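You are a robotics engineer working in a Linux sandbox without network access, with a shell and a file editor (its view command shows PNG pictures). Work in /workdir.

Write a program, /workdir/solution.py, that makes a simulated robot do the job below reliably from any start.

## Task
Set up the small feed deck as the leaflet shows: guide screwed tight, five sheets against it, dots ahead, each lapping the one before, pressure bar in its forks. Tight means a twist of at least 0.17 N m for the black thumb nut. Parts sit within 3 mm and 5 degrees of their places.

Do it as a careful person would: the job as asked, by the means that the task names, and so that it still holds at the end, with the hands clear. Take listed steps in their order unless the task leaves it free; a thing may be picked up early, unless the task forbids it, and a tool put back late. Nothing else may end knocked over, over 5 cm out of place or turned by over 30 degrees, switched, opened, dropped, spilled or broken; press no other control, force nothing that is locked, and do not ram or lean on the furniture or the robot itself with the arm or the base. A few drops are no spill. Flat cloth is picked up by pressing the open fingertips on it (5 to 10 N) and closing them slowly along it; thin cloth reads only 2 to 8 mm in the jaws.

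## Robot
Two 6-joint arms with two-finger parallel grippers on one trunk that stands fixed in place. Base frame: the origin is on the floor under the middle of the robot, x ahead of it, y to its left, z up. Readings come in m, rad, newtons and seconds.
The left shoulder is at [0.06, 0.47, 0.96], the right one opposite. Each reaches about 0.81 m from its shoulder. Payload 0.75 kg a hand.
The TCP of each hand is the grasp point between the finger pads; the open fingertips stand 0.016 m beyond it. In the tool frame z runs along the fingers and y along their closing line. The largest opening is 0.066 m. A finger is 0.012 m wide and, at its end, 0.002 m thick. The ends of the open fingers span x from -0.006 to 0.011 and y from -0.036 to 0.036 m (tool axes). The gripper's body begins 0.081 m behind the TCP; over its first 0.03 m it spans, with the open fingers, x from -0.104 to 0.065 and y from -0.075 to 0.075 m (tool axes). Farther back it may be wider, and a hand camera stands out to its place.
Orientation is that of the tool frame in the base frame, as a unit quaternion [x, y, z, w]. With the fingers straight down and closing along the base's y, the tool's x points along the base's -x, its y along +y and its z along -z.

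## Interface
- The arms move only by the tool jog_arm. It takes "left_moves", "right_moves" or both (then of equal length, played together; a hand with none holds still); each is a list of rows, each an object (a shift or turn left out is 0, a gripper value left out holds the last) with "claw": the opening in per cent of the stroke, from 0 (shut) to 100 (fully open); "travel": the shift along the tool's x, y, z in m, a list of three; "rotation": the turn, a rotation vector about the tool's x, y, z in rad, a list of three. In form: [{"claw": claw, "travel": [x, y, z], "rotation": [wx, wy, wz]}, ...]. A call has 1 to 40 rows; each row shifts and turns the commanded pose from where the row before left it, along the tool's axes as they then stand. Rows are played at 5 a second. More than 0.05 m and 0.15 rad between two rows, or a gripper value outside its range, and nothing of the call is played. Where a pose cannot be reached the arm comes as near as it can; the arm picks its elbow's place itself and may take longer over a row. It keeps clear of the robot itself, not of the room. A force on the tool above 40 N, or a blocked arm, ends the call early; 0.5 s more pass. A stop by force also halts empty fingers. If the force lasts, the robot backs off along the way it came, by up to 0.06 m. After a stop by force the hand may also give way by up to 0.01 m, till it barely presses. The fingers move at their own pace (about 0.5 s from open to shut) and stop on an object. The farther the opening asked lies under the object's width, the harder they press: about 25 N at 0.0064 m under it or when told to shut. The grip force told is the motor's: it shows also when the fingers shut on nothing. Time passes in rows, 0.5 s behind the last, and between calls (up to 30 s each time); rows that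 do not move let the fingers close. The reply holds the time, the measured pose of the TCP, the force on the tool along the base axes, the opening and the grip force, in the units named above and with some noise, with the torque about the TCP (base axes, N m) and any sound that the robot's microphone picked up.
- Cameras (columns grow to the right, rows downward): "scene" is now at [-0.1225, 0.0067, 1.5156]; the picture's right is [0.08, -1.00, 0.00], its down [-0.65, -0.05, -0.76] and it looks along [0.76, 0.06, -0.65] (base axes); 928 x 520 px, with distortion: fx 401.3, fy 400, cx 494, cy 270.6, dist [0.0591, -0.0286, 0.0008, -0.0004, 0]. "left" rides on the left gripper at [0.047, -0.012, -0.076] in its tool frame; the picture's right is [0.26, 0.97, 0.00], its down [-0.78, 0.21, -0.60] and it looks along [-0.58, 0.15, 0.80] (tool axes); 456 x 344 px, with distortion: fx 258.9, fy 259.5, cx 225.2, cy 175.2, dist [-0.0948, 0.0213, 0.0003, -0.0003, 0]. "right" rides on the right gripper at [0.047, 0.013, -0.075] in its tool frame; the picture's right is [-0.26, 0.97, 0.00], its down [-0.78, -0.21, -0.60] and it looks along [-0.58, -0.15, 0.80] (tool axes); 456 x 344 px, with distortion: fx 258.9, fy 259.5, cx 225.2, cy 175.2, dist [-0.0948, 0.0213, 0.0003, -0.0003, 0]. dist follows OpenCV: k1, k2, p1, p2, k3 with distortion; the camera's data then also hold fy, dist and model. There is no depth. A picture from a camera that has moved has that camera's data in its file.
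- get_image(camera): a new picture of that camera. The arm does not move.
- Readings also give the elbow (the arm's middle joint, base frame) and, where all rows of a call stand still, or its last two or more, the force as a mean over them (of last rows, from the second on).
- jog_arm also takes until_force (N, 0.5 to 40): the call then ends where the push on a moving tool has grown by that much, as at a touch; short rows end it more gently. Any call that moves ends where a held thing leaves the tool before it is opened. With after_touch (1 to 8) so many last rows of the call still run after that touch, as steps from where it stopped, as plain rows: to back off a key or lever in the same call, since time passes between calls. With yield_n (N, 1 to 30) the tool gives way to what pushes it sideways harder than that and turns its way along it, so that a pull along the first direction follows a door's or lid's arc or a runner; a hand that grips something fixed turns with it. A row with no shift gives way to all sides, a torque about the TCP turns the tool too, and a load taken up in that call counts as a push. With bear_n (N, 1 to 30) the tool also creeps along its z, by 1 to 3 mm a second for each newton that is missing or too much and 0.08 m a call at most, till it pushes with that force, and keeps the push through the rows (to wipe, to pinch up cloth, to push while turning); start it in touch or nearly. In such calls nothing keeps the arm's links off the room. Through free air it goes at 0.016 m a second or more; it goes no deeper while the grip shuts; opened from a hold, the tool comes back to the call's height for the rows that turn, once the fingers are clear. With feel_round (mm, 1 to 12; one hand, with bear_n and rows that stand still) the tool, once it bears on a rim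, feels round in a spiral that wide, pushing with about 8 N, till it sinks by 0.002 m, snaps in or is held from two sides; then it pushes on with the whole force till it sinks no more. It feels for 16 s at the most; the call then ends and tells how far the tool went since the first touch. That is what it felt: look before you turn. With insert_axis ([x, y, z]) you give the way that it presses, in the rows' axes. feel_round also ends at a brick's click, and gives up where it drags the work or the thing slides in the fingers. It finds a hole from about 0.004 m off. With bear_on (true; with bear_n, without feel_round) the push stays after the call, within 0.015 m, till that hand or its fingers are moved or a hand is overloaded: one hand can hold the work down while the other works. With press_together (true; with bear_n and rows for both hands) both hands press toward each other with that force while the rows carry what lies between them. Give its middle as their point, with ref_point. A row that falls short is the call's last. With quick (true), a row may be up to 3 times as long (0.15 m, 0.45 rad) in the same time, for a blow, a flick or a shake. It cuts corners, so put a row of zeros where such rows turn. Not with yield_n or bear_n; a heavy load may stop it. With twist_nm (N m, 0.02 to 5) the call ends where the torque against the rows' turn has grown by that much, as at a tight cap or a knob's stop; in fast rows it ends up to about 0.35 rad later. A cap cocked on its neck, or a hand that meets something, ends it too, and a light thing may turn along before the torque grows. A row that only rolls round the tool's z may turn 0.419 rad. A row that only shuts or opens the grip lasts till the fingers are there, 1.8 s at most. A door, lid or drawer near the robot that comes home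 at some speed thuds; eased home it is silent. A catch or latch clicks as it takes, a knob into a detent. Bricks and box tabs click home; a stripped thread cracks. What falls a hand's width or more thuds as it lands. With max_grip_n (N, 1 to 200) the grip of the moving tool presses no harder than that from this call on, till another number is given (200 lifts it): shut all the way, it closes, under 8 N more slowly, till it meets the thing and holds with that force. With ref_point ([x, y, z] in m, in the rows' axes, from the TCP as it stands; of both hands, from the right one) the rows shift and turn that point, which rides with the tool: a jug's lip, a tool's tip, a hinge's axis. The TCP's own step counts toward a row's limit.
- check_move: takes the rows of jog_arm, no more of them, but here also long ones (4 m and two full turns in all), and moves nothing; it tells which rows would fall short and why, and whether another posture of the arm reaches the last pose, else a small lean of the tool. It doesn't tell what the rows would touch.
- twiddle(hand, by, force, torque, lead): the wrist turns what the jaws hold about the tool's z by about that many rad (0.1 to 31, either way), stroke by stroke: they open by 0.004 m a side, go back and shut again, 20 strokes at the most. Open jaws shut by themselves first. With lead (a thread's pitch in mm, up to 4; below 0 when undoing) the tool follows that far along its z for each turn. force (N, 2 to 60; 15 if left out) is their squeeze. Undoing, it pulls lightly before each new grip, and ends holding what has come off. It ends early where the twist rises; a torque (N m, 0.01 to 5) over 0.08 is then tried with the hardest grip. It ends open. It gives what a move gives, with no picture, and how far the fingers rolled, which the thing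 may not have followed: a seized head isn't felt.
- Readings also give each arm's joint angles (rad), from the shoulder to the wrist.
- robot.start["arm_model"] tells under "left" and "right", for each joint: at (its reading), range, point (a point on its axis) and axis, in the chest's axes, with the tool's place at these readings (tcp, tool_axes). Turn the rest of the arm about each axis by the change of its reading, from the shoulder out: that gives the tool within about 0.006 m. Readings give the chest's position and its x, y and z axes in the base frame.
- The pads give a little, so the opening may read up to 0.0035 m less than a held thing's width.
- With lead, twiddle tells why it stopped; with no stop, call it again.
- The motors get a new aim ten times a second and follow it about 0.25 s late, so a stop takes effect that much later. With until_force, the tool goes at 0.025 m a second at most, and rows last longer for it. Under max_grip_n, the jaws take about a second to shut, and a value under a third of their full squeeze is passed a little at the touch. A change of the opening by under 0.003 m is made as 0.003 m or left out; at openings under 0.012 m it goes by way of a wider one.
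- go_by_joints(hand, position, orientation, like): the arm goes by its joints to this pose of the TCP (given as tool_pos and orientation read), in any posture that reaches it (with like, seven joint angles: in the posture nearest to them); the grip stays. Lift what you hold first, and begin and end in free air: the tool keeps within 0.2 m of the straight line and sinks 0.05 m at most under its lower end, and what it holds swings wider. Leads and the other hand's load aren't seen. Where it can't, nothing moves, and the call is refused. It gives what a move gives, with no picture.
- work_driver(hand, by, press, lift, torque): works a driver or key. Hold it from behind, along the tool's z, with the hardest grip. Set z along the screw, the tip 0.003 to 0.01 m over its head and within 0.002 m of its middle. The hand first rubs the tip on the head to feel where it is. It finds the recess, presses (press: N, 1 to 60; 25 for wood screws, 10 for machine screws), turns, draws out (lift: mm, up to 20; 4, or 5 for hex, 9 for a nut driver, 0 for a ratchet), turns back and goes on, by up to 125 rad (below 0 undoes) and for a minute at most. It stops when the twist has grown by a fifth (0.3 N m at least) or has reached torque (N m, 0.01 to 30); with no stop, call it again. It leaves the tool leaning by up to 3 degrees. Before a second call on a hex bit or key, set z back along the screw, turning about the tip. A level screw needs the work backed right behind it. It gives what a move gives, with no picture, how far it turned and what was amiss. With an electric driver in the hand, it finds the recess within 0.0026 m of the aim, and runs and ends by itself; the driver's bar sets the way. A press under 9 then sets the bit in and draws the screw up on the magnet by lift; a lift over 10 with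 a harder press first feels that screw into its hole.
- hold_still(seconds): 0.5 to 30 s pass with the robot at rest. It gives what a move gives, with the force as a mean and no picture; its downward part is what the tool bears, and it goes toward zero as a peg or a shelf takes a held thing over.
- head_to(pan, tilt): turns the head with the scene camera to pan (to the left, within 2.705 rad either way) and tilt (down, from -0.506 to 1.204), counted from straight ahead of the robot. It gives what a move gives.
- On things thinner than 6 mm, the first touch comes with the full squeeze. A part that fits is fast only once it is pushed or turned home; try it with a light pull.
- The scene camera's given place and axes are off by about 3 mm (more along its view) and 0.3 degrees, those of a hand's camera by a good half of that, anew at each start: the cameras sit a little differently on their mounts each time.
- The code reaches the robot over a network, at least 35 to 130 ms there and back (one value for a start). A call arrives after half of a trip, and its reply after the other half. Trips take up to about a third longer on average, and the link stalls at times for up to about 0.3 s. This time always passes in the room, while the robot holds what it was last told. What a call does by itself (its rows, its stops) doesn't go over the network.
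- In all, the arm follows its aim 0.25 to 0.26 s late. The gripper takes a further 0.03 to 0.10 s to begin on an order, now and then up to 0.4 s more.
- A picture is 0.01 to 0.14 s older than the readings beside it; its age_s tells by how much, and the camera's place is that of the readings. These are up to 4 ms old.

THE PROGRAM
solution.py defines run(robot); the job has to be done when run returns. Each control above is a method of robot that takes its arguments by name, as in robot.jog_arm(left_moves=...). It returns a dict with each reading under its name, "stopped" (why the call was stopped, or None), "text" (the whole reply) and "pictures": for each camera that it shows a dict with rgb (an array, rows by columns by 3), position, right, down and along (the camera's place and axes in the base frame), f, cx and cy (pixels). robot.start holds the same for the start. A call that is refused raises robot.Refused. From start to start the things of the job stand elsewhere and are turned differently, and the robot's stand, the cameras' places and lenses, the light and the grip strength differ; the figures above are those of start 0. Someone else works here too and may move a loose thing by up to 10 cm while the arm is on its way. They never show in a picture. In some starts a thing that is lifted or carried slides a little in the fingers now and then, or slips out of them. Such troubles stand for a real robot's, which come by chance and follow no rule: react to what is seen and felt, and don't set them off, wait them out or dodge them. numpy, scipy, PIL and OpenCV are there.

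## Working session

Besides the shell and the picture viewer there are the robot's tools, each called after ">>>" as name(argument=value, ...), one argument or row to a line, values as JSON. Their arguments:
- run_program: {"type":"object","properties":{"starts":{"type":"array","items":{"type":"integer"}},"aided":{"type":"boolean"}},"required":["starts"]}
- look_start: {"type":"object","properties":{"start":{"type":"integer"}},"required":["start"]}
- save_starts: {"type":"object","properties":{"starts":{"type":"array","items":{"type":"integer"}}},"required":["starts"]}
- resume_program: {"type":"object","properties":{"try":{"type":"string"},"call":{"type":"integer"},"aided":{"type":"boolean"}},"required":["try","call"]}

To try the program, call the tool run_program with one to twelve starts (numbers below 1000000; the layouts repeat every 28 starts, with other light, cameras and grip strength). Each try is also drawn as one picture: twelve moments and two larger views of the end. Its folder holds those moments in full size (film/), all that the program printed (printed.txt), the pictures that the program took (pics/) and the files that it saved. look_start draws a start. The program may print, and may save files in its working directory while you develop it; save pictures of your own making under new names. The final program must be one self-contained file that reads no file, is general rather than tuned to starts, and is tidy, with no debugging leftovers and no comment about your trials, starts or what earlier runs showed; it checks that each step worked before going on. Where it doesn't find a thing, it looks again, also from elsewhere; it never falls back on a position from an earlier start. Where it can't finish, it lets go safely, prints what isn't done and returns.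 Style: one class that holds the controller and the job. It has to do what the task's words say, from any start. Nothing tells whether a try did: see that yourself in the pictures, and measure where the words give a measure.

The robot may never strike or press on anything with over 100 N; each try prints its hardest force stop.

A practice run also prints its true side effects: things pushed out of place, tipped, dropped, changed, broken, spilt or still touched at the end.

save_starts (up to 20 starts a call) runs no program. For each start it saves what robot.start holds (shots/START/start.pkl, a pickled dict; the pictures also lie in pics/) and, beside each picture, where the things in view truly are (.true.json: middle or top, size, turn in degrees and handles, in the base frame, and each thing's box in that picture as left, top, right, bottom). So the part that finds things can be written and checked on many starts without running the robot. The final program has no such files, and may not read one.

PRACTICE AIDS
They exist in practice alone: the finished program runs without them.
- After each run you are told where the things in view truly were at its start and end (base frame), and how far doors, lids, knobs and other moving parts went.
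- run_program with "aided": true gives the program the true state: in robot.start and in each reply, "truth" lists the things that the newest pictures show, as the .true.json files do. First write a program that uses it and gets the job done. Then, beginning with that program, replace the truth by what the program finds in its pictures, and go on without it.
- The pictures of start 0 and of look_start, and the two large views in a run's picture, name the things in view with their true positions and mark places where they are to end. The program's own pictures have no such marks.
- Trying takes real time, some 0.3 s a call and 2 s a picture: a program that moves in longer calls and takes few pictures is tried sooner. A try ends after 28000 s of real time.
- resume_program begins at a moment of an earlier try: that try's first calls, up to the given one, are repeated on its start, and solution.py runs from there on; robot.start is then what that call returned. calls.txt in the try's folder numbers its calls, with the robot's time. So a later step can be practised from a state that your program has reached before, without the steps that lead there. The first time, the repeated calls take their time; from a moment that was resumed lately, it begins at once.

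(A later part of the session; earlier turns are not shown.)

```bash
cd /workdir; cat core.py shapes.py
```

```text
from types import SimpleNamespace

import cv2
import numpy as np
from scipy.optimize import linprog
from scipy.spatial.transform import Rotation

MM = 0.001
UP = np.array([0.0, 0.0, 1.0])


# ---------------------------------------------------------------- poses (4 x 4 matrices)

def turn(vector):
    return Rotation.from_rotvec(vector).as_matrix()


def turn_of(matrix):
    return Rotation.from_matrix(matrix[:3, :3]).as_rotvec()


def about(axis, angle):
    c, s = np.cos(angle), np.sin(angle)
    return np.array({'x': [[1, 0, 0], [0, c, -s], [0, s, c]], 'y': [[c, 0, s], [0, 1, 0], [-s, 0, c]],
                     'z': [[c, -s, 0], [s, c, 0], [0, 0, 1]]}[axis], float)


def frame(position=(0, 0, 0), axes=np.eye(3)):
    pose = np.eye(4)
    pose[:3, :3], pose[:3, 3] = axes, position
    return pose


def inverse(pose):
    return frame(-pose[:3, :3].T @ pose[:3, 3], pose[:3, :3].T)


def carry(pose, points):
    return np.asarray(points) @ pose[:3, :3].T + pose[:3, 3]


def shifted(pose, shift):
    return frame(shift) @ pose


def nudged(pose, step, pivot):
    """The pose shifted by step[:3] and turned by step[3:] about a point, all in the outer axes."""
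    axes = turn(step[3:])
    return frame(pivot + step[:3] - axes @ pivot, axes) @ pose


def moves_about(pivot, shifts, turns):
    moves = np.tile(np.eye(4), (len(shifts), 1, 1))
    moves[:, :3, :3] = turn(turns)
    moves[:, :3, 3] = pivot + shifts - moves[:, :3, :3] @ pivot
    return moves


def gap(pose, target):
    """Shift and turn, in the outer axes, that take a pose to a target."""
    return np.r_[target[:3, 3] - pose[:3, 3], turn_of(target[:3, :3] @ pose[:3, :3].T)]


def yaw_of(pose):
    return np.arctan2(pose[1, 0], pose[0, 0])


def is_level(pose):
    return pose[2, 2] > 0.99


def unit(vectors):
    return vectors / np.maximum(np.linalg.norm(vectors, axis=-1, keepdims=True), 1e-12)


def without_roll(pose):
    """The pose, turned about its own x till its y is level."""
    across = unit(np.cross(UP, pose[:3, 0]))
    return frame(pose[:3, 3], np.c_[pose[:3, 0], across, np.cross(pose[:3, 0], across)])


# ---------------------------------------------------------------- shapes and their edges

def box(x, y, z, stuff):
    low, high = np.sort(np.array([x, y, z], float)).T * MM
    return SimpleNamespace(low=low, high=high, axis=None, stuff=stuff)


def rod(axis, middle, radius, span, stuff):
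    """A cylinder along one of the axes; middle holds its other two coordinates."""
    limits = [(m - radius, m + radius) for m in middle]
    limits.insert(axis, span)
    solid = box(*limits, stuff)
    solid.axis = axis
    return solid


def edges_of(solid, eye, spacing):
    """Points along the edges and the outline of a solid, with their directions."""
    points, tangents = [], []
    size, middle = solid.high - solid.low, (solid.high + solid.low) / 2

    def line(start, axis):
        count = int(size[axis] / spacing + 0.37) + 1
        along = np.eye(3)[axis]
        points.append(start + np.outer(((np.arange(count) + 0.5) / count - 0.5) * size[axis], along))
        tangents.append(np.tile(along, (count, 1)))

    if solid.axis is None:
        for axis in range(3):
            for signs in ((1, 1), (1, -1), (-1, 1), (-1, -1)):
                line(middle + np.insert(signs, axis, 0) * size / 2, axis)
    else:
        u, v, w = np.roll(np.eye(3), -solid.axis - 1, 0)
        radius = size @ u / 2
        count = int(9 * radius / spacing + 0.37) + 8
        angles = np.arange(count)[:, None] * 2 * np.pi / count
        for side in (-0.5, 0.5):
            points.append(middle + side * size * w + radius * (np.cos(angles) * u + np.sin(angles) * v))
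            tangents.append(np.cos(angles) * v - np.sin(angles) * u)
        a, b = (eye - middle) @ u, (eye - middle) @ v
        for side in (-1, 1):
            angle = np.arctan2(b, a) + side * np.arccos(min(1.0, radius / max(np.hypot(a, b), 1e-9)))
            line(middle + radius * (np.cos(angle) * u + np.sin(angle) * v), solid.axis)
    return np.vstack(points), np.vstack(tangents)


def outline_of(solids, spacing):
    return np.vstack([edges_of(solid, UP, spacing)[0] for solid in solids])


def underside_of(solids):
    """Points on the faces of a part that look down, a little in from its ends and sides."""
    halves = np.abs(outline_of(solids, 1.0)[:, :2]).max(0) - 2.5 * MM
    grid = np.stack(np.meshgrid(*[np.linspace(-half, half, 2 * int(half / (4 * MM)) + 3) for half in halves], [0.0]), -1)
    eye = -20 * UP
    rays = unit(grid.reshape(-1, 3) - eye)
    depth = cast([(solids, np.eye(4))], eye, rays)[0]
    return eye + depth[depth < np.inf, None] * rays[depth < np.inf]


def cast(bodies, eye, rays):
    """For each ray the nearest hit: distance, number of the solid, and how much its face looks up."""
    nearest = np.full(len(rays), np.inf)
    which, rise = np.full(len(rays), -1), np.zeros(len(rays))
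    number = 0
    for solids, pose in bodies:
        origin, local = carry(inverse(pose), eye), rays @ pose[:3, :3]
        local = np.where(np.abs(local) < 1e-9, 1e-9, local)
        for solid in solids:
            first, second = (solid.low - origin) / local, (solid.high - origin) / local
            enter, leave = np.minimum(first, second), np.maximum(first, second)
            hit = np.flatnonzero((enter.max(1) < np.minimum(leave.min(1), nearest)) & (leave.min(1) > 0))
            enter, leave, ray = enter[hit], leave[hit], local[hit]
            if solid.axis is None:
                near, far = enter.max(1), leave.min(1)
                normal = -np.sign(ray) * (enter == near[:, None])
            else:
                across = 1 - np.eye(3)[solid.axis]
                offset, flat = (origin - (solid.low + solid.high) / 2) * across, ray * across
                radius = ((solid.high - solid.low) * across).max() / 2
                a, b = (flat ** 2).sum(1), flat @ offset
                root = np.sqrt(np.maximum(b * b - a * (offset @ offset - radius ** 2), 0))
                mantle = (-b - root) / a
                near, far = np.maximum(mantle, enter[:, solid.axis]), np.minimum((root - b) / a, leave[:, solid.axis])
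                normal = np.where((near == mantle)[:, None], (offset + near[:, None] * flat) / radius,
                                  -np.sign(ray) * (1 - across))
            real = (near < far) & (near < nearest[hit]) & (near > 0)
            hit = hit[real]
            nearest[hit], which[hit], rise[hit] = near[real], number, normal[real] @ pose[2, :3]
            number += 1
    return nearest, which, rise


def screened(bodies, eye, points):
    """Which points some bodies hide from an eye."""
    return cast(bodies, eye, unit(points - eye))[0] < np.linalg.norm(points - eye, axis=1)


def tops_under(bodies, points):
    """How high the topmost of some bodies reaches at each of these places."""
    eye = points.mean(0) + 20 * UP
    rays = unit(points - eye)
    return eye[2] + cast(bodies, eye, rays)[0] * rays[:, 2]


def distances(bodies, points):
    """How far each point lies outside the nearest of the bodies; below 0 inside."""
    nearest = np.full(len(points), np.inf)
    for solids, pose in bodies:
        low, high = np.array([s.low for s in solids]), np.array([s.high for s in solids])
        offsets = np.abs(carry(inverse(pose), points)[:, None] - (low + high) / 2)
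        across = np.array([np.zeros(3) if s.axis is None else 1 - np.eye(3)[s.axis] for s in solids])
        beyond = np.where(across > 0, np.linalg.norm(offsets * across, axis=-1, keepdims=True), offsets) - (high - low) / 2
        outside = np.sqrt((np.maximum(beyond, 0) ** 2 * (1 - across / 2)).sum(-1))
        nearest = np.minimum(nearest, (outside + np.minimum(beyond.max(-1), 0)).min(1))
    return nearest


# ---------------------------------------------------------------- pictures

# Two convex pieces that cover a finger: x, distance outward from the pad, z (tool axes, mm).
FINGER = ([(7, 0, 17), (-5, 0, 17), (7, 2, 17), (-5, 2, 17), (27, 0, -47), (25, 19, -45), (-17, 0, -66), (-17, 20, -66)],
          [(25, 2, -43), (25, 27, -43), (30, 2, -50), (30, 27, -50), (24, 2, -62), (24, 27, -62), (-15, 2, -66),
           (-15, 27, -66)])


def make_view(picture, pose=None):
    """A picture with its lens and the camera's pose (x to the right, y down, z ahead)."""
    if pose is None:
        axes = np.array([picture['right'], picture['down'], picture['along']]).T
        pose = frame(picture['position'], Rotation.from_matrix(axes).as_matrix())
    rgb = np.asarray(picture['rgb'], np.float32)
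    return SimpleNamespace(rgb=rgb, smooth=cv2.GaussianBlur(rgb, (0, 0), 0.6), pose=pose, hidden=[], blurred={},
                           focal=np.array([picture['f'], picture.get('fy', picture['f'])]),
                           centre=np.array([picture['cx'], picture['cy']]),
                           dist=np.asarray(picture.get('dist', np.zeros(5)), float))


def hide_fingers(view, mount, opening):
    """Marks the part of a hand camera's picture that the fingers take up."""
    for piece in FINGER:
        for side in (-1, 1):
            corners = np.array(piece) * MM
            corners[:, 1] = side * (corners[:, 1] + opening / 2)
            local = carry(inverse(mount), corners)
            hull = cv2.convexHull(np.float32(local[:, :2] / np.maximum(local[:, 2:], 0.003)))[:, 0]
            sides = unit(np.roll(hull, -1, 0) - hull)
            outward = np.c_[sides[:, 1], -sides[:, 0]]
            view.hidden.append((outward, (outward * hull).sum(1)))


def lens(view, flat):
    """Pixels of points on the camera's plane z = 1."""
    k1, k2, p1, p2, k3 = view.dist
    x, y = flat[..., 0], flat[..., 1]
    r2 = np.minimum(x * x + y * y, 3.0)
    gain = 1 + r2 * (k1 + r2 * (k2 + r2 * k3))
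    bent = np.stack([x * gain + 2 * p1 * x * y + p2 * (r2 + 2 * x * x),
                     y * gain + p1 * (r2 + 2 * y * y) + 2 * p2 * x * y], -1)
    return bent * view.focal + view.centre


def flatten(view, points):
    local = carry(inverse(view.pose), points)
    return local[..., :2] / np.maximum(local[..., 2:], 1e-4)


def project(view, points):
    return lens(view, flatten(view, points))


def in_sight(view, points, margin=4):
    """Which points lie in the picture and beside the fingers; all in front, where hidden is None."""
    flat = flatten(view, points)
    if view.hidden is None:
        return (flat ** 2).sum(-1) < 2.6
    pixels = lens(view, flat)
    seen = (np.all((pixels > margin) & (pixels < np.array(view.rgb.shape[1::-1]) - 1 - margin), -1)
            & ((flat ** 2).sum(-1) < 2.6))
    for outward, limits in view.hidden:
        seen &= (flat @ outward.T - limits).max(-1) > (margin + 2) / view.focal[0]
    return seen


def covered(view):
    """The pixels that the fingers take up."""
    rows, columns = view.rgb.shape[:2]
    bent = (np.stack(np.meshgrid(np.arange(0, columns, 4), np.arange(0, rows, 4)), -1) + 1.5 - view.centre) / view.focal
    flat = bent / (1 + view.dist[0] * (bent ** 2).sum(-1, keepdims=True))
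    mask = np.zeros(flat.shape[:2], bool)
    for outward, limits in view.hidden:
        mask |= (flat @ outward.T - limits).max(-1) < 4 / view.focal[0]
    return cv2.resize(np.uint8(mask), (columns, rows), interpolation=cv2.INTER_NEAREST) > 0


def sample(image, pixels):
    spots = np.float32(pixels).reshape(len(pixels), -1, 2)
    values = cv2.remap(image, spots[..., 0], spots[..., 1], cv2.INTER_LINEAR, borderMode=cv2.BORDER_REPLICATE)
    return values.reshape(pixels.shape[:-1] + image.shape[2:])


def expected_edges(view, fitted, others, spacing):
    """The edges of some bodies that should show in a view, with the colours on their two sides."""
    eye, bodies = view.pose[:3, 3], fitted + others
    parts, number = [], 0
    for solids, pose in fitted:
        local_eye = carry(inverse(pose), eye)
        for solid in solids:
            points, tangents = edges_of(solid, local_eye, spacing)
            parts.append((carry(pose, points), tangents @ pose[:3, :3].T, np.full(len(points), number)))
            number += 1
    points, tangents, owner = (np.concatenate(column) for column in zip(*parts))
    keep = in_sight(view, points)
    points, tangents, owner = points[keep], tangents[keep], owner[keep]
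    rays, distance = unit(points - eye), np.linalg.norm(points - eye, axis=1)
    across = unit(np.cross(tangents, rays))
    depth, which, rise = (a.reshape(2, -1) for a in cast(
        bodies, eye, np.vstack([rays + across * 0.9 / view.focal[0], rays - across * 0.9 / view.focal[0]])))
    stuffs = np.array([s.stuff for solids, _ in bodies for s in solids] + ['any'])
    shade = np.where(stuffs[which] == 'alu', 0.9, 0.62 + 0.38 * np.clip(rise, 0, 1))
    colours = np.array([COLOURS[stuff] for stuff in stuffs], float)[which] * shade[..., None]
    slack = 8 * distance / view.focal[0]
    keep = (np.any((which == owner) & (np.abs(depth - distance) < slack), 0) & np.all(depth > distance - slack, 0)
            & (np.linalg.norm(np.log(colours[0] / colours[1]), axis=1) > 0.4)
            & (np.linalg.norm(np.cross(tangents, rays), axis=1) > 0.25))
    points, tangents, across = points[keep], tangents[keep], across[keep]
    pixels = project(view, points)
    along = unit(project(view, points + 1e-4 * tangents) - pixels)
    normals = np.c_[-along[:, 1], along[:, 0]]
    normals *= np.sign(((project(view, points + 1e-4 * across) - pixels) * normals).sum(1))[:, None]
    return SimpleNamespace(points=points, tangents=tangents, across=across, pixels=pixels, normals=normals,
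                           outer=colours[0][keep], inner=colours[1][keep])


def likeness(ratio, wanted):
    """How well a step in log colour fits the expected one, from 0 to 1."""
    size, wanted_size = np.linalg.norm(ratio, axis=-1), np.linalg.norm(wanted, axis=-1)
    cosine = (ratio * wanted).sum(-1) / np.maximum(size * wanted_size, 1e-6)
    share = size / wanted_size
    return np.clip((cosine - 0.6) / 0.3, 0, 1) * np.clip(np.minimum(2.2 * share - 0.2, 4.5 - share), 0, 1)


def find_edges(view, edges, reach):
    """How far along its normal each expected edge lies in the picture, and how sure that is."""
    steps = np.arange(-reach - 2, reach + 2.1, 0.5)
    along = np.c_[-edges.normals[:, 1], edges.normals[:, 0]]
    lines = edges.pixels[:, None] + steps[:, None] * edges.normals[:, None]
    profile = sum(sample(view.smooth, lines + side * along[:, None]) for side in (-0.8, 0, 0.8)) / 3
    wanted = np.log((edges.outer + 8) / (edges.inner + 8))[:, None]
    fit = likeness(np.log((profile[:, 6:] + 8) / (profile[:, :-6] + 8)), wanted)[:, 1:-1]
    slope = np.einsum('nkc,nc->nk', profile[:, 4:-2] - profile[:, 2:-4], unit(edges.outer - edges.inner))
    before, here, after = slope[:, :-2], slope[:, 1:-1], slope[:, 2:]
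    steps = steps[4:-4]
    score = fit * ((here >= before) & (here > after) & (here > 1.5))
    strength = here * score
    score = score * np.sqrt(np.maximum(strength, 0) / np.maximum(strength.max(1, keepdims=True), 1e-6))
    best = np.argmax(score * (1 - 0.5 * (steps / reach) ** 2), 1)
    pick = np.arange(len(best)), best
    shift = 0.25 * (before[pick] - after[pick]) / np.minimum(before[pick] - 2 * here[pick] + after[pick], -1e-6)
    return steps[best] + np.clip(shift, -0.25, 0.25), score[pick]


def edge_slopes(view, edges, pivot):
    """How each edge moves along its normal when its body is shifted, or turned about a point."""
    pull = np.stack([((project(view, edges.points + 1e-5 * axis) - edges.pixels) * edges.normals).sum(1) / 1e-5
                     for axis in np.eye(3)], 1)
    return np.c_[pull, np.cross(edges.points - pivot, pull)]


def edge_votes(view, edges, moves, width):
    """For each of many moves (4 x 4) of the expected edges, how well the picture agrees, from 0 to 1."""
    few = np.linspace(0, len(edges.points) - 1, min(200, len(edges.points))).astype(int)
    if width not in view.blurred:
        view.blurred[width] = np.log(cv2.GaussianBlur(view.rgb, (0, 0), 0.45 * width) + 8), np.float32(~covered(view))
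    image, free = view.blurred[width]
    wanted = 0.8 * np.log((edges.outer[few] + 8) / (edges.inner[few] + 8))
    span = edges.across[few] * np.linalg.norm(edges.points[few] - view.pose[:3, 3], axis=1)[:, None] * width / view.focal[0]
    points = np.float32(np.vstack([edges.points[few] + span, edges.points[few] - span]))
    rows, columns = view.rgb.shape[:2]
    votes = []
    for chunk in np.array_split(np.float32(inverse(view.pose) @ moves), 1 + len(moves) // 1000):
        local = points @ chunk[:, :3, :3].transpose(0, 2, 1) + chunk[:, None, :3, 3]
        pixels = lens(view, local[..., :2] / np.maximum(local[..., 2:], 0.01))
        outer, inner = np.split(sample(image, pixels), 2, 1)
        seen = sample(free, pixels) * np.all((pixels > 0) & (pixels < (columns - 1, rows - 1)), -1)
        seen = np.minimum(*np.split(seen, 2, 1))
        agreement = np.clip(1 - np.linalg.norm(outer - inner - wanted, axis=-1) / np.linalg.norm(wanted, axis=1), 0, 1)
        votes.append((agreement * seen).sum(1) / np.maximum(seen.sum(1), 0.7 * len(few)))
    return np.concatenate(votes)


def fit_edges(view, fitted, others, pivot, spread, reaches=(6, 4, 2.5, 2), spacing=3 * MM, step=None, along=False):
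    """The shift and turn about a point that lay the edges of some bodies onto those in the picture.

    spread is the covariance of that step before the picture is taken into account. With along,
    the other bodies move too, as when it is the camera whose pose is in doubt.
    """
    step = np.zeros(6) if step is None else step.copy()
    stiffness = np.linalg.inv(spread)
    for reach in reaches:
        moved, rest = ([(solids, nudged(pose, step, pivot)) for solids, pose in group] for group in (fitted, others))
        edges = expected_edges(view, moved, rest if along else others, spacing)
        if len(edges.points) < 8:
            return SimpleNamespace(step=step, spread=spread, share=0.0, count=0, good=[])
        offsets, sureness = find_edges(view, edges, reach)
        slopes = edge_slopes(view, edges, pivot + step[:3])
        change = np.zeros(6)
        for scale in reach * np.array([1.2, 0.9, 0.7, 0.6, 0.5]):
            misses = offsets - slopes @ change
            weights = sureness / (1 + (misses / (0.6 * scale)) ** 2) ** 2
            weights = weights / (0.5 ** 2 * max(1.0, weights.sum() / 40))
            firmness = slopes.T @ (slopes * weights[:, None]) + stiffness
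            change = np.linalg.solve(firmness, slopes.T @ (weights * offsets) - stiffness @ step)
        step = np.r_[step[:3] + change[:3], turn_of(turn(change[3:]) @ turn(step[3:]))]
    good = (sureness > 0.25) & (np.abs(offsets - slopes @ change) < 1.2)
    return SimpleNamespace(step=step, spread=np.linalg.inv(firmness), share=good.mean(), count=int(good.sum()), good=good,
                           edges=edges)


def search_aim(view, fitted, others, angle):
    """The turn about the camera, up to this angle, that lays some bodies roughly onto the picture."""
    edges = expected_edges(view, fitted, others, 6 * MM)
    if len(edges.points) < 8:
        return np.zeros(3)
    sweeps = [np.arange(-int(angle / pace), int(angle / pace) + 1) * pace for pace in (0.012, 0.012, 0.03)]
    turns = np.stack(np.meshgrid(*sweeps), -1).reshape(-1, 3) @ view.pose[:3, :3].T
    turns = turns[np.linalg.norm(turns, axis=1) < 1.15 * angle]
    votes = edge_votes(view, edges, moves_about(view.pose[:3, 3], np.zeros_like(turns), turns), 3.0)
    return turns[np.argmax(votes * (1 - 0.1 * (turns ** 2).sum(1) / angle ** 2))]


def is_near(view, pose):
    return np.linalg.norm(pose[:3, 3] - view.pose[:3, 3]) < 0.5


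def search_level(view, solids, pose, ground, span, yaws, taken=(), width=None):
    """The better poses, each with its vote, of a thing that may have been shifted level by up to span, and turned.

    Its middle lies neither on nor behind any of the bodies in taken.
    """
    origin, width = pose[:3, 3], width or (3.0 if is_near(view, pose) else 1.5)
    pace = 1.1 * width * np.linalg.norm(origin - view.pose[:3, 3]) / view.focal[0]
    sweeps = [np.arange(-int(extent / pace), int(extent / pace) + 1) * pace for extent in span]
    shifts = np.stack(np.meshgrid(*sweeps, [0.0]), -1).reshape(-1, 3)
    middles = origin + shifts
    shifts = shifts[(distances(taken, middles) > 6 * MM) & (np.abs(flatten(view, middles)) < 1.3).all(1)
                    & ~screened(taken, view.pose[:3, 3], middles + 0.01 * UP)]
    bare = SimpleNamespace(**{**vars(view), 'hidden': None})
    found = []
    for yaw in yaws if len(shifts) else ():
        turned = nudged(pose, np.r_[0, 0, 0, 0, 0, yaw], origin)
        edges = expected_edges(bare, [(solids, turned)], ground, 4 * MM)
        if len(edges.points) >= 8:
            votes = edge_votes(view, edges, moves_about(origin, shifts, np.zeros_like(shifts)), width)
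            found += [(votes[i], shifted(turned, shifts[i])) for i in np.argsort(-votes)[:1 + len(votes) // 50]]
    return found


def likeliest(found, count):
    """Of some poses with their votes, the best that lie apart."""
    picked = []
    for _, pose in sorted(found, key=lambda pair: -pair[0]):
        if len(picked) < count and all(np.linalg.norm(pose[:3, 3] - other[:3, 3]) > 0.022 for other in picked):
            picked.append(pose)
    return picked


# ---------------------------------------------------------------- the parts (mm, in their own frames)

# Colours under neutral light; only their ratios count. 'any' makes no edges.
COLOURS = dict(bed=(215, 205, 200), belt=(58, 80, 50), blue=(22, 80, 160), stop=(66, 58, 56), mat=(108, 120, 102),
               steel=(70, 68, 66), red=(195, 60, 55), alu=(160, 155, 150), nut=(42, 40, 40), paper=(236, 225, 205),
               dot=(145, 35, 32), rubber=(75, 42, 32), brass=(170, 128, 50), black=(12, 12, 12), any=(np.nan,) * 3)

# Deck: origin on the board under its middle, x along the feed, y to the left.
BED, BELT, STUD_TOP, FORK_TOP = 37.0, 41.1, 55.0, 75.0
STUDS = ((47.4, 90), (-77.6, 90))
TAILS = tuple(73.1 - 45 * i for i in range(5))
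FORK_X = 107.3
DECK = ([box((-115, 141.5), (-117.5, 117.5), (22, BED), 'bed'),
         box((128.4, 138.4), (-115.6, 45.6), (BED, 48.7), 'stop'),
         box((-144.3, -138.7), (-130, 130), (3, 22.8), 'blue'),
         rod(1, (-124, BED - 11), 11, (-117.5, 117.5), 'any')]
        + [box((-122, 128.4), (y - 9.95, y + 9.95), (BED, BELT), 'belt') for y in (32, 0, -60, -92)]
        + [box((-138.7, 145.2), (side * 117.5, side * 130.2), (3, BED), 'blue') for side in (1, -1)]
        + [box((95.9, 118.6), (side * 112.5, side * 129.5), (BED, FORK_TOP), 'blue') for side in (1, -1)]
        + [rod(2, stud, 2.95, (BED, STUD_TOP), 'steel') for stud in STUDS]
        + [box((x - 0.8, x + 0.8), (-117.5, -110.5), (BED, BED + 0.05), 'red') for x in TAILS])
DECK_BLOCK = [box((-144.3, 145.2), (-130.2, 130.2), (0, BED), 'any')]
BOARD = [box((-175, 385), (-400, 400), (-6, 0), 'mat')]

# Guide: origin under its middle, the wall on its right. On the bed, the wall's shadow blurs its edges.
WALL_Y, WALL_TOP, PLATE = -26.0, 21.0, 3.0
HOLES = ((45, 11.5), (-80, 11.5))
GUIDE = ([box((-109.8, 109.8), (-24.5, 27.4), (0, PLATE), 'alu'), box((-109.8, 109.8), (-27.4, -24.5), (0, WALL_TOP), 'alu')]
         + [rod(2, hole, 3.5, (PLATE, PLATE + 0.05), 'belt') for hole in HOLES])
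FITTED_GUIDE = [GUIDE[0], box((-109.8, 109.8), (-27.4, -24.5), (0, WALL_TOP), 'any')]

# Nut: origin in the middle of its underside.
NUT_HEIGHT = 14.0
NUT = [rod(2, (0, 0), 12, (4.3, NUT_HEIGHT), 'nut'), rod(2, (0, 0), 7, (0, 4.3), 'nut'),
       rod(2, (0, 0), 3.35, (NUT_HEIGHT, NUT_HEIGHT + 0.05), 'black')]

# Sheet: origin in the middle of its underside, x along it, the dots on its left.
SHEET_THICKNESS, SHEET_HALF_WIDTH = 2.6, 27.2
SHEET = ([box((-80.2, 80.2), (-SHEET_HALF_WIDTH, SHEET_HALF_WIDTH), (0, SHEET_THICKNESS), 'paper')]
         + [rod(2, (x, 17), 4.1, (SHEET_THICKNESS, SHEET_THICKNESS + 0.05), 'dot') for x in (-57, -19, 19, 57)])
STAND = [box((x - 4, x + 4), (-18, 18), (0, 8.6), 'any') for x in (-55, 55)]

# Bar: origin in the middle of its shaft, x along it toward the short end.
BAR = ([rod(0, (0, 0), 4, (-122, 122), 'steel')]
       + [rod(0, (0, 0), 21.5, (x - 5, x + 5), 'rubber') for x in (0, 60)]
       + [rod(0, (0, 0), 8, (x - 9, x + 9), 'brass') for x in (0, 60)])

# The room: about how high the board lies, and the plate that the arms stand on (base frame, m).
TABLE_HEIGHT = 0.74
PLATE_FRONT, PLATE_TOP = 0.18, 0.828
ARM_PLATE = [box((-300, 1000 * PLATE_FRONT), (-610, 610), (780, 1000 * PLATE_TOP), 'any')], np.eye(4)

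# Leaflet: it leans back from this pose in the deck's frame.
LEAFLET = [box((0, 20), (-212, 212), (0, 330), 'paper')], frame([0.182, 0, 0], about('y', 0.63))

# Where the parts belong on the deck (mm), how much thread a nut runs down, and twists for it (N m).
SHEET_Y, SHEET_STEP = -29.8, 45.0
THREAD, SNUG, TIGHT = 6.3, 0.13, 0.18
STAGING_COST, CLEARLY = 4.0, 0.13
ATTEMPTS, REPEATS = 14, 6
WHOLE_BOARD = (0.22, 0.45)
```

```bash
cd /workdir; cat arm.py kinds.py
```

```text
# ---------------------------------------------------------------- the arms

DOWN = np.diag([-1.0, 1.0, -1.0])
FULL_OPENING = 0.066
PAD = np.array([2, 0, 10]) * MM
WRIST_REACH = 0.594
JOINT_LOW = np.array([-3.0, -1.75, 0.3, -2.0, 0.25, -2.95])
JOINT_HIGH = np.array([3.0, 1.19, 2.95, 2.0, 2.12, 2.95])
JOINT_PLAY = np.array([0.0045, 0.011, 0.0075, 0.003, 0.003, 0.008])
SAG = np.array([0, -0.02, -0.006, 0, 0, 0])
JOINT_LEVER = np.array([0.5, 0.55, 0.35, 0.2, 0.2, 0.06])

# Lines on the outline of an open finger (tool axes, mm): for the one farther from the camera, and the nearer one.
OUTLINE = (((-2.86, 33, 12), (-14.17, 33, -42)), ((0, 33, 16.42), (7, 33, 16.41)), ((9.3, 33.24, 13), (17.2, 48.86, -25))), \
          (((-1.62, 33, 12), (-6.46, 33, -42)), ((0, 33, 15.39), (7, 33, 15.05)), ((9.3, 34.63, 13), (17.2, 50.14, -25)))


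def shoulder_of(side):
    return np.array([0.06, -0.47 * side, 0.96])


def forward(side, joints):
    """The tool's pose at these joint angles, and how it shifts and turns with each of them."""
    shoulder = shoulder_of(side)
    upper = about('z', side * joints[0]) @ about('y', joints[1])
    fore = upper @ about('y', joints[2])
    rolled = fore @ about('z', side * joints[3])
    hand = rolled @ about('y', joints[4]) @ about('z', side * joints[5])
    elbow = shoulder + upper @ [0.06, 0, 0.3]
    wrist = elbow + 0.3 * fore[:, 2]
    tool = wrist + 0.2 * hand[:, 2]
    axes = np.array([side * UP, upper[:, 1], upper[:, 1], side * fore[:, 2], rolled[:, 1], side * hand[:, 2]])
    levers = tool - np.array([shoulder, shoulder, elbow, wrist, wrist, wrist])
    return frame(tool, hand), np.c_[np.cross(axes, levers), axes].T


def wrist_of(side, pose):
    return pose[:3, 3] - 0.2 * pose[:3, 2] - shoulder_of(side)


def joints_for(side, pose):
    wrist, upper, crank = wrist_of(side, pose), np.hypot(0.3, 0.06), np.arctan2(0.06, 0.3)
    heading = np.arctan2(wrist[1], wrist[0])
    bend = np.arccos(np.clip((wrist @ wrist - upper ** 2 - 0.09) / (0.6 * upper), -1, 1))
    lean = np.arctan2(np.hypot(*wrist[:2]), wrist[2]) - np.arctan2(0.3 * np.sin(bend), upper + 0.3 * np.cos(bend))
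    hand = (about('z', heading) @ about('y', lean + bend)).T @ pose[:3, :3]
    return np.array([side * heading, lean - crank, bend + crank, side * np.arctan2(hand[1, 2], hand[0, 2]),
                     np.arccos(np.clip(hand[2, 2], -1, 1)), side * np.arctan2(hand[2, 1], -hand[2, 0])])


def drawn_in(side, pose, limit):
    """The pose, moved level toward the shoulder as far as needed to reach it."""
    wrist = wrist_of(side, pose)
    excess = np.hypot(*wrist[:2]) - np.sqrt(limit ** 2 - wrist[2] ** 2)
    return shifted(pose, -max(excess, 0) * unit(wrist * [1, 1, 0]))


def tool_axes(heading, pitch=0.0, roll=0.0):
    """Fingers down, then pitched ahead and rolled to the left, for a hand that faces this heading."""
    return about('z', heading) @ about('x', roll) @ about('y', -pitch) @ DOWN


def way_out(tool):
    """The direction nearest to straight up in which the fingers slide off what is between them."""
    return unit(UP - tool[2, 1] * tool[:3, 1])


def between(start, end, pace, turn_pace=0.12):
    """Poses at even steps on the straight way to the end."""
    step = gap(start, end)
    count = int(max(np.linalg.norm(step[:3]) / pace, np.linalg.norm(step[3:]) / turn_pace)) + 1
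    return [nudged(start, step * (i + 1) / count, start[:3, 3]) for i in range(count)]


def hand_points(opening):
    """Points on the hand (tool axes), and how far each should keep from things."""
    points = []
    for z in (16, 12, 8, 3, -3, -10, -18, -28, -38, -48, -58, -66):
        back, front = np.interp(-z, (-16, 66), (-5, -17)), np.interp(-z, (-16, 25, 50, 66), (9, 18, 30, 24))
        thickness = np.interp(-z, (-16, 25, 45), (2, 16, 27))
        points += [(x, side * (opening / MM / 2 + y), z) for x in (back, (back + front) / 2, front)
                   for y in (0, thickness) for side in (-1, 1)]
    points += [(x, y, z) for x in (-30, 0, 30) for y in np.arange(-75, 76, 15) for z in (-81, -100)]
    points += [(x, y, z) for x in (-104, -70, 48, 65) for y in (-30, -10, 10, 30) for z in (-81, -111)]
    points += [(x, y, z) for x in (-35, 35) for y in (-35, 35) for z in (-140, -170, -200)]
    points = np.array(points) * MM
    return points, np.interp(-points[:, 2], (-0.016, 0.02, 0.08), (0.8 * MM, 3 * MM, 6 * MM))


OPEN_HAND = hand_points(FULL_OPENING)[0]


def grip_at(x, y, floor, heading, pitch):
    """The tool's pose with the pads at a place (mm) and the fingertips down to a level; angles in degrees."""
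    axes = tool_axes(np.radians(heading), np.radians(pitch))
    height = floor + 6 * abs(axes[2, 2]) + 7 * abs(axes[2, 0])
    return frame(np.array([x, y, height]) * MM - axes @ PAD, axes)


def outline_edges(view, tool, near_side):
    """The open fingers' outline as expected edges."""
    points, pixels, normals = [], [], []
    for side in (-1, 1):
        middle = project(view, carry(tool, np.array([5, 36 * side, -5]) * MM))
        for ends, count in zip(OUTLINE[int(side == near_side)], (16, 5, 12)):
            line = carry(tool, np.linspace(*np.array(ends) * [1, side, 1] * MM, count))
            spots = project(view, line)
            normal = unit(np.gradient(spots, axis=0))[:, ::-1] * [-1, 1]
            points.append(line), pixels.append(spots)
            normals.append(normal * np.sign(((spots - middle) * normal).sum()))
    shade = np.ones((sum(map(len, points)), 3))
    return SimpleNamespace(points=np.vstack(points), pixels=np.vstack(pixels), normals=np.vstack(normals),
                           outer=110 * shade, inner=30 * shade)


def mount_from_fingers(views, mount):
    """Where the camera truly sits on the tool, from pictures that show the open fingers."""
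    mount = mount.copy()
    for reach in (14, 10, 6, 4, 3, 2):
        firmness, pull = np.eye(3) / (3 * MM) ** 2, np.zeros(3)
        for view in views:
            view = SimpleNamespace(**{**vars(view), 'pose': mount})
            edges = outline_edges(view, np.eye(4), np.sign(mount[1, 3]))
            offsets, sureness = find_edges(view, edges, reach)
            slopes = edge_slopes(view, edges, np.zeros(3))[:, :3]
            weights = sureness / (1 + (offsets / (0.5 * reach)) ** 2) ** 2 * (edges.pixels[:, 1] < len(view.rgb) - 5)
            firmness += slopes.T @ (slopes * weights[:, None])
            pull += slopes.T @ (weights * offsets)
        mount[:3, 3] -= np.linalg.solve(firmness, pull)
    return mount


# ---------------------------------------------------------------- how each kind of part is held and put down

def spread_of(level, height, tilt, yaw):
    """Covariance of a pose from its likely errors in mm and degrees."""
    return np.diag(np.r_[np.array([level, level, height]) * MM, np.radians([tilt, tilt, yaw])] ** 2)


def pose_at(x, y, z, yaw=0.0):
    """A level pose from mm and degrees."""
    return frame(np.array([x, y, z]) * MM, about('z', np.radians(yaw)))


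def turned_ways(axis, degrees, price):
    """Turns of a part about one of its own axes, each with its cost."""
    return [(price * (angle / 45) ** 2, frame(axes=about(axis, np.radians(angle)))) for angle in degrees]


def raised_ways(lifts, rolls):
    """Poses from which a sheet may be let go: lifted a little, and with its front edge tipped up."""
    rear = np.array([0, -SHEET_HALF_WIDTH * MM, 0])
    return [(lift / 8 + (roll / 13) ** 2, nudged(np.eye(4), np.r_[0, 0, lift * MM, np.radians(roll), 0, 0], rear))
            for lift in lifts for roll in rolls]


# grips: where the tool may hold the part; ways and releases: how else the part may be posed at its pick and its
# place; stages: where on the deck it may be put down between two grips; play: how it may sit in the fingers;
# limits: how far it may be seen off its place (along its x, y and z in mm, turned in degrees); twins: other poses
# in which it looks much the same; shows: the least share of its edges that a hand's camera finds.
AS_IT_IS = turned_ways('z', [0], 0)
ANY_HEADING = turned_ways('z', range(-135, 136, 15), 0.02)
BAR_LYING = frame([0, 0, 22 * MM], about('y', -0.044))
KINDS = SimpleNamespace(
    guide=SimpleNamespace(
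        name='guide', solids=GUIDE, fitted=FITTED_GUIDE, lying=pose_at(0, 0, 0.5), round=False, limits=(4, 4, 3, 2.5),
        twins=[pose_at(0, 0, 0, 180)], shows=0.55,
        width=3 * MM, opening=26 * MM, release=20 * MM, force=200, play=(1, 0.5, 0.6, 3, 1, 0.7),
        grips=[((pitch / 35) ** 2 + (x / 25) ** 2, grip_at(x, WALL_Y, PLATE + 3, 0, pitch))
               for x in (0, -15, -30) for pitch in (0, 10, 20, 30, 38, 45, -12, -25)],
        ways=AS_IT_IS, releases=AS_IT_IS, stages=[pose_at(-5, y, BELT) for y in (-30, 16, -76)]),
    nut=SimpleNamespace(
        name='nut', solids=NUT, fitted=NUT, lying=pose_at(0, 0, 0.5), round=True, limits=(4, 4, 3, 180),
        twins=[], shows=0.5,
        width=24.2 * MM, opening=40 * MM, release=34 * MM, force=200, play=(1.5, 0.5, 0.4, 0.3, 0.5, 0.3),
        grips=[((pitch / 22) ** 2, grip_at(1, 0, 3.5, 0, pitch)) for pitch in (0, 10, 20, 28, 35, 42, 48, -15, -30)],
        ways=ANY_HEADING, releases=ANY_HEADING, stages=[pose_at(-90, y, BELT) for y in (32, 0, -60, -92)]),
    sheet=SimpleNamespace(
        name='sheet', solids=SHEET, fitted=SHEET, lying=pose_at(0, 0, 8.8), round=False, limits=(2.2, 2.2, 2.5, 3.5),
        twins=[pose_at(0, 0, 0, 180), pose_at(38, 0, 0), pose_at(-38, 0, 0)], shows=0.55,
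        width=54.4 * MM, opening=FULL_OPENING, release=FULL_OPENING, force=8, play=(2, 1, 1.5, 1, 2, 1),
        grips=[((pitch / 40) ** 2 + (x / 35) ** 2, grip_at(x * way, 0, -2.5, 90 - 90 * way, pitch))
               for way in (1, -1) for x in (0, -10, -28, -45, -66, 10, 28) for pitch in (0, 12, 22, 32, 40, -15)]
        + [(8 + (pitch / 25) ** 2 + (x / 25) ** 2, grip_at(x * way, 0, 1.5, 90 - 90 * way, pitch))
           for way in (1, -1) for x in (0, -20) for pitch in (0, 12, 22, 32, 40)],
        ways=AS_IT_IS, releases=raised_ways((2, 4.5, 7, 10), (0, 5, 10, 15, 20)),
        stages=[pose_at(x, y, BELT, -90) for x in (-100, -55) for y in (-36, -45)]),
    bar=SimpleNamespace(
        name='bar', solids=BAR, fitted=BAR, lying=BAR_LYING, round=False, limits=(2.2, 4.5, 3, 1.5),
        twins=[pose_at(60, 0, 0, 180), pose_at(60, 0, 0), pose_at(-60, 0, 0)], shows=0.42,
        width=8 * MM, opening=24 * MM, release=20 * MM, force=200, play=(2, 0.5, 1.5, 0.3, 3, 0.7),
        grips=[((pitch / 30) ** 2 + abs(x - 30) / 100, grip_at(x + 0.25 * pitch * way, 0, -9, 90 - 90 * way, pitch))
               for way in (1, -1) for x in (30, -28) for pitch in (0, 10, 20, -10, -20, -28)],
        ways=turned_ways('x', (0, 15, -15, 30, -30), 2), releases=turned_ways('x', range(-48, 49, 8), 1.5),
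        stages=[pose_at(-40, y, 0) @ BAR_LYING for y in (-230, -290)]))
STROKE_GRIPS = [(pitch, 3.5) for pitch in (0, 10, 18, 25, 31, 37, 43, 48, 52, 56)] + [(pitch, 6) for pitch in (39, 42, 45, 48)]
GUIDE_PLACE, BAR_PLACE = pose_at(2.4, 78.5, BED), pose_at(FORK_X, 0, 66, -90)

# Where the shut fingertips stand behind the tail of a sheet before they push it, and the gap to it (mm).
PUSH_GAP = 4.0
PUSH_TIPS = [((pitch / 30) ** 2, grip_at(0, -SHEET_HALF_WIDTH - PUSH_GAP - 3, -2, heading, pitch))
             for heading in (0, 180) for pitch in (0, 12, 22, 32, 40)]


def misfit(kind, pose, place):
    """How far a part lies from its place, as a share of its limits."""
    axes = 1 if kind is KINDS.bar else 3
    turned = np.arccos(np.clip((pose[:3, :axes] * place[:3, :axes]).sum(0).min(), -1, 1))
    shares = np.r_[carry(inverse(place), pose[:3, 3]) / MM, np.degrees(turned)] / kind.limits
    return max(np.hypot(*shares[:2]), *np.abs(shares[2:]))
```

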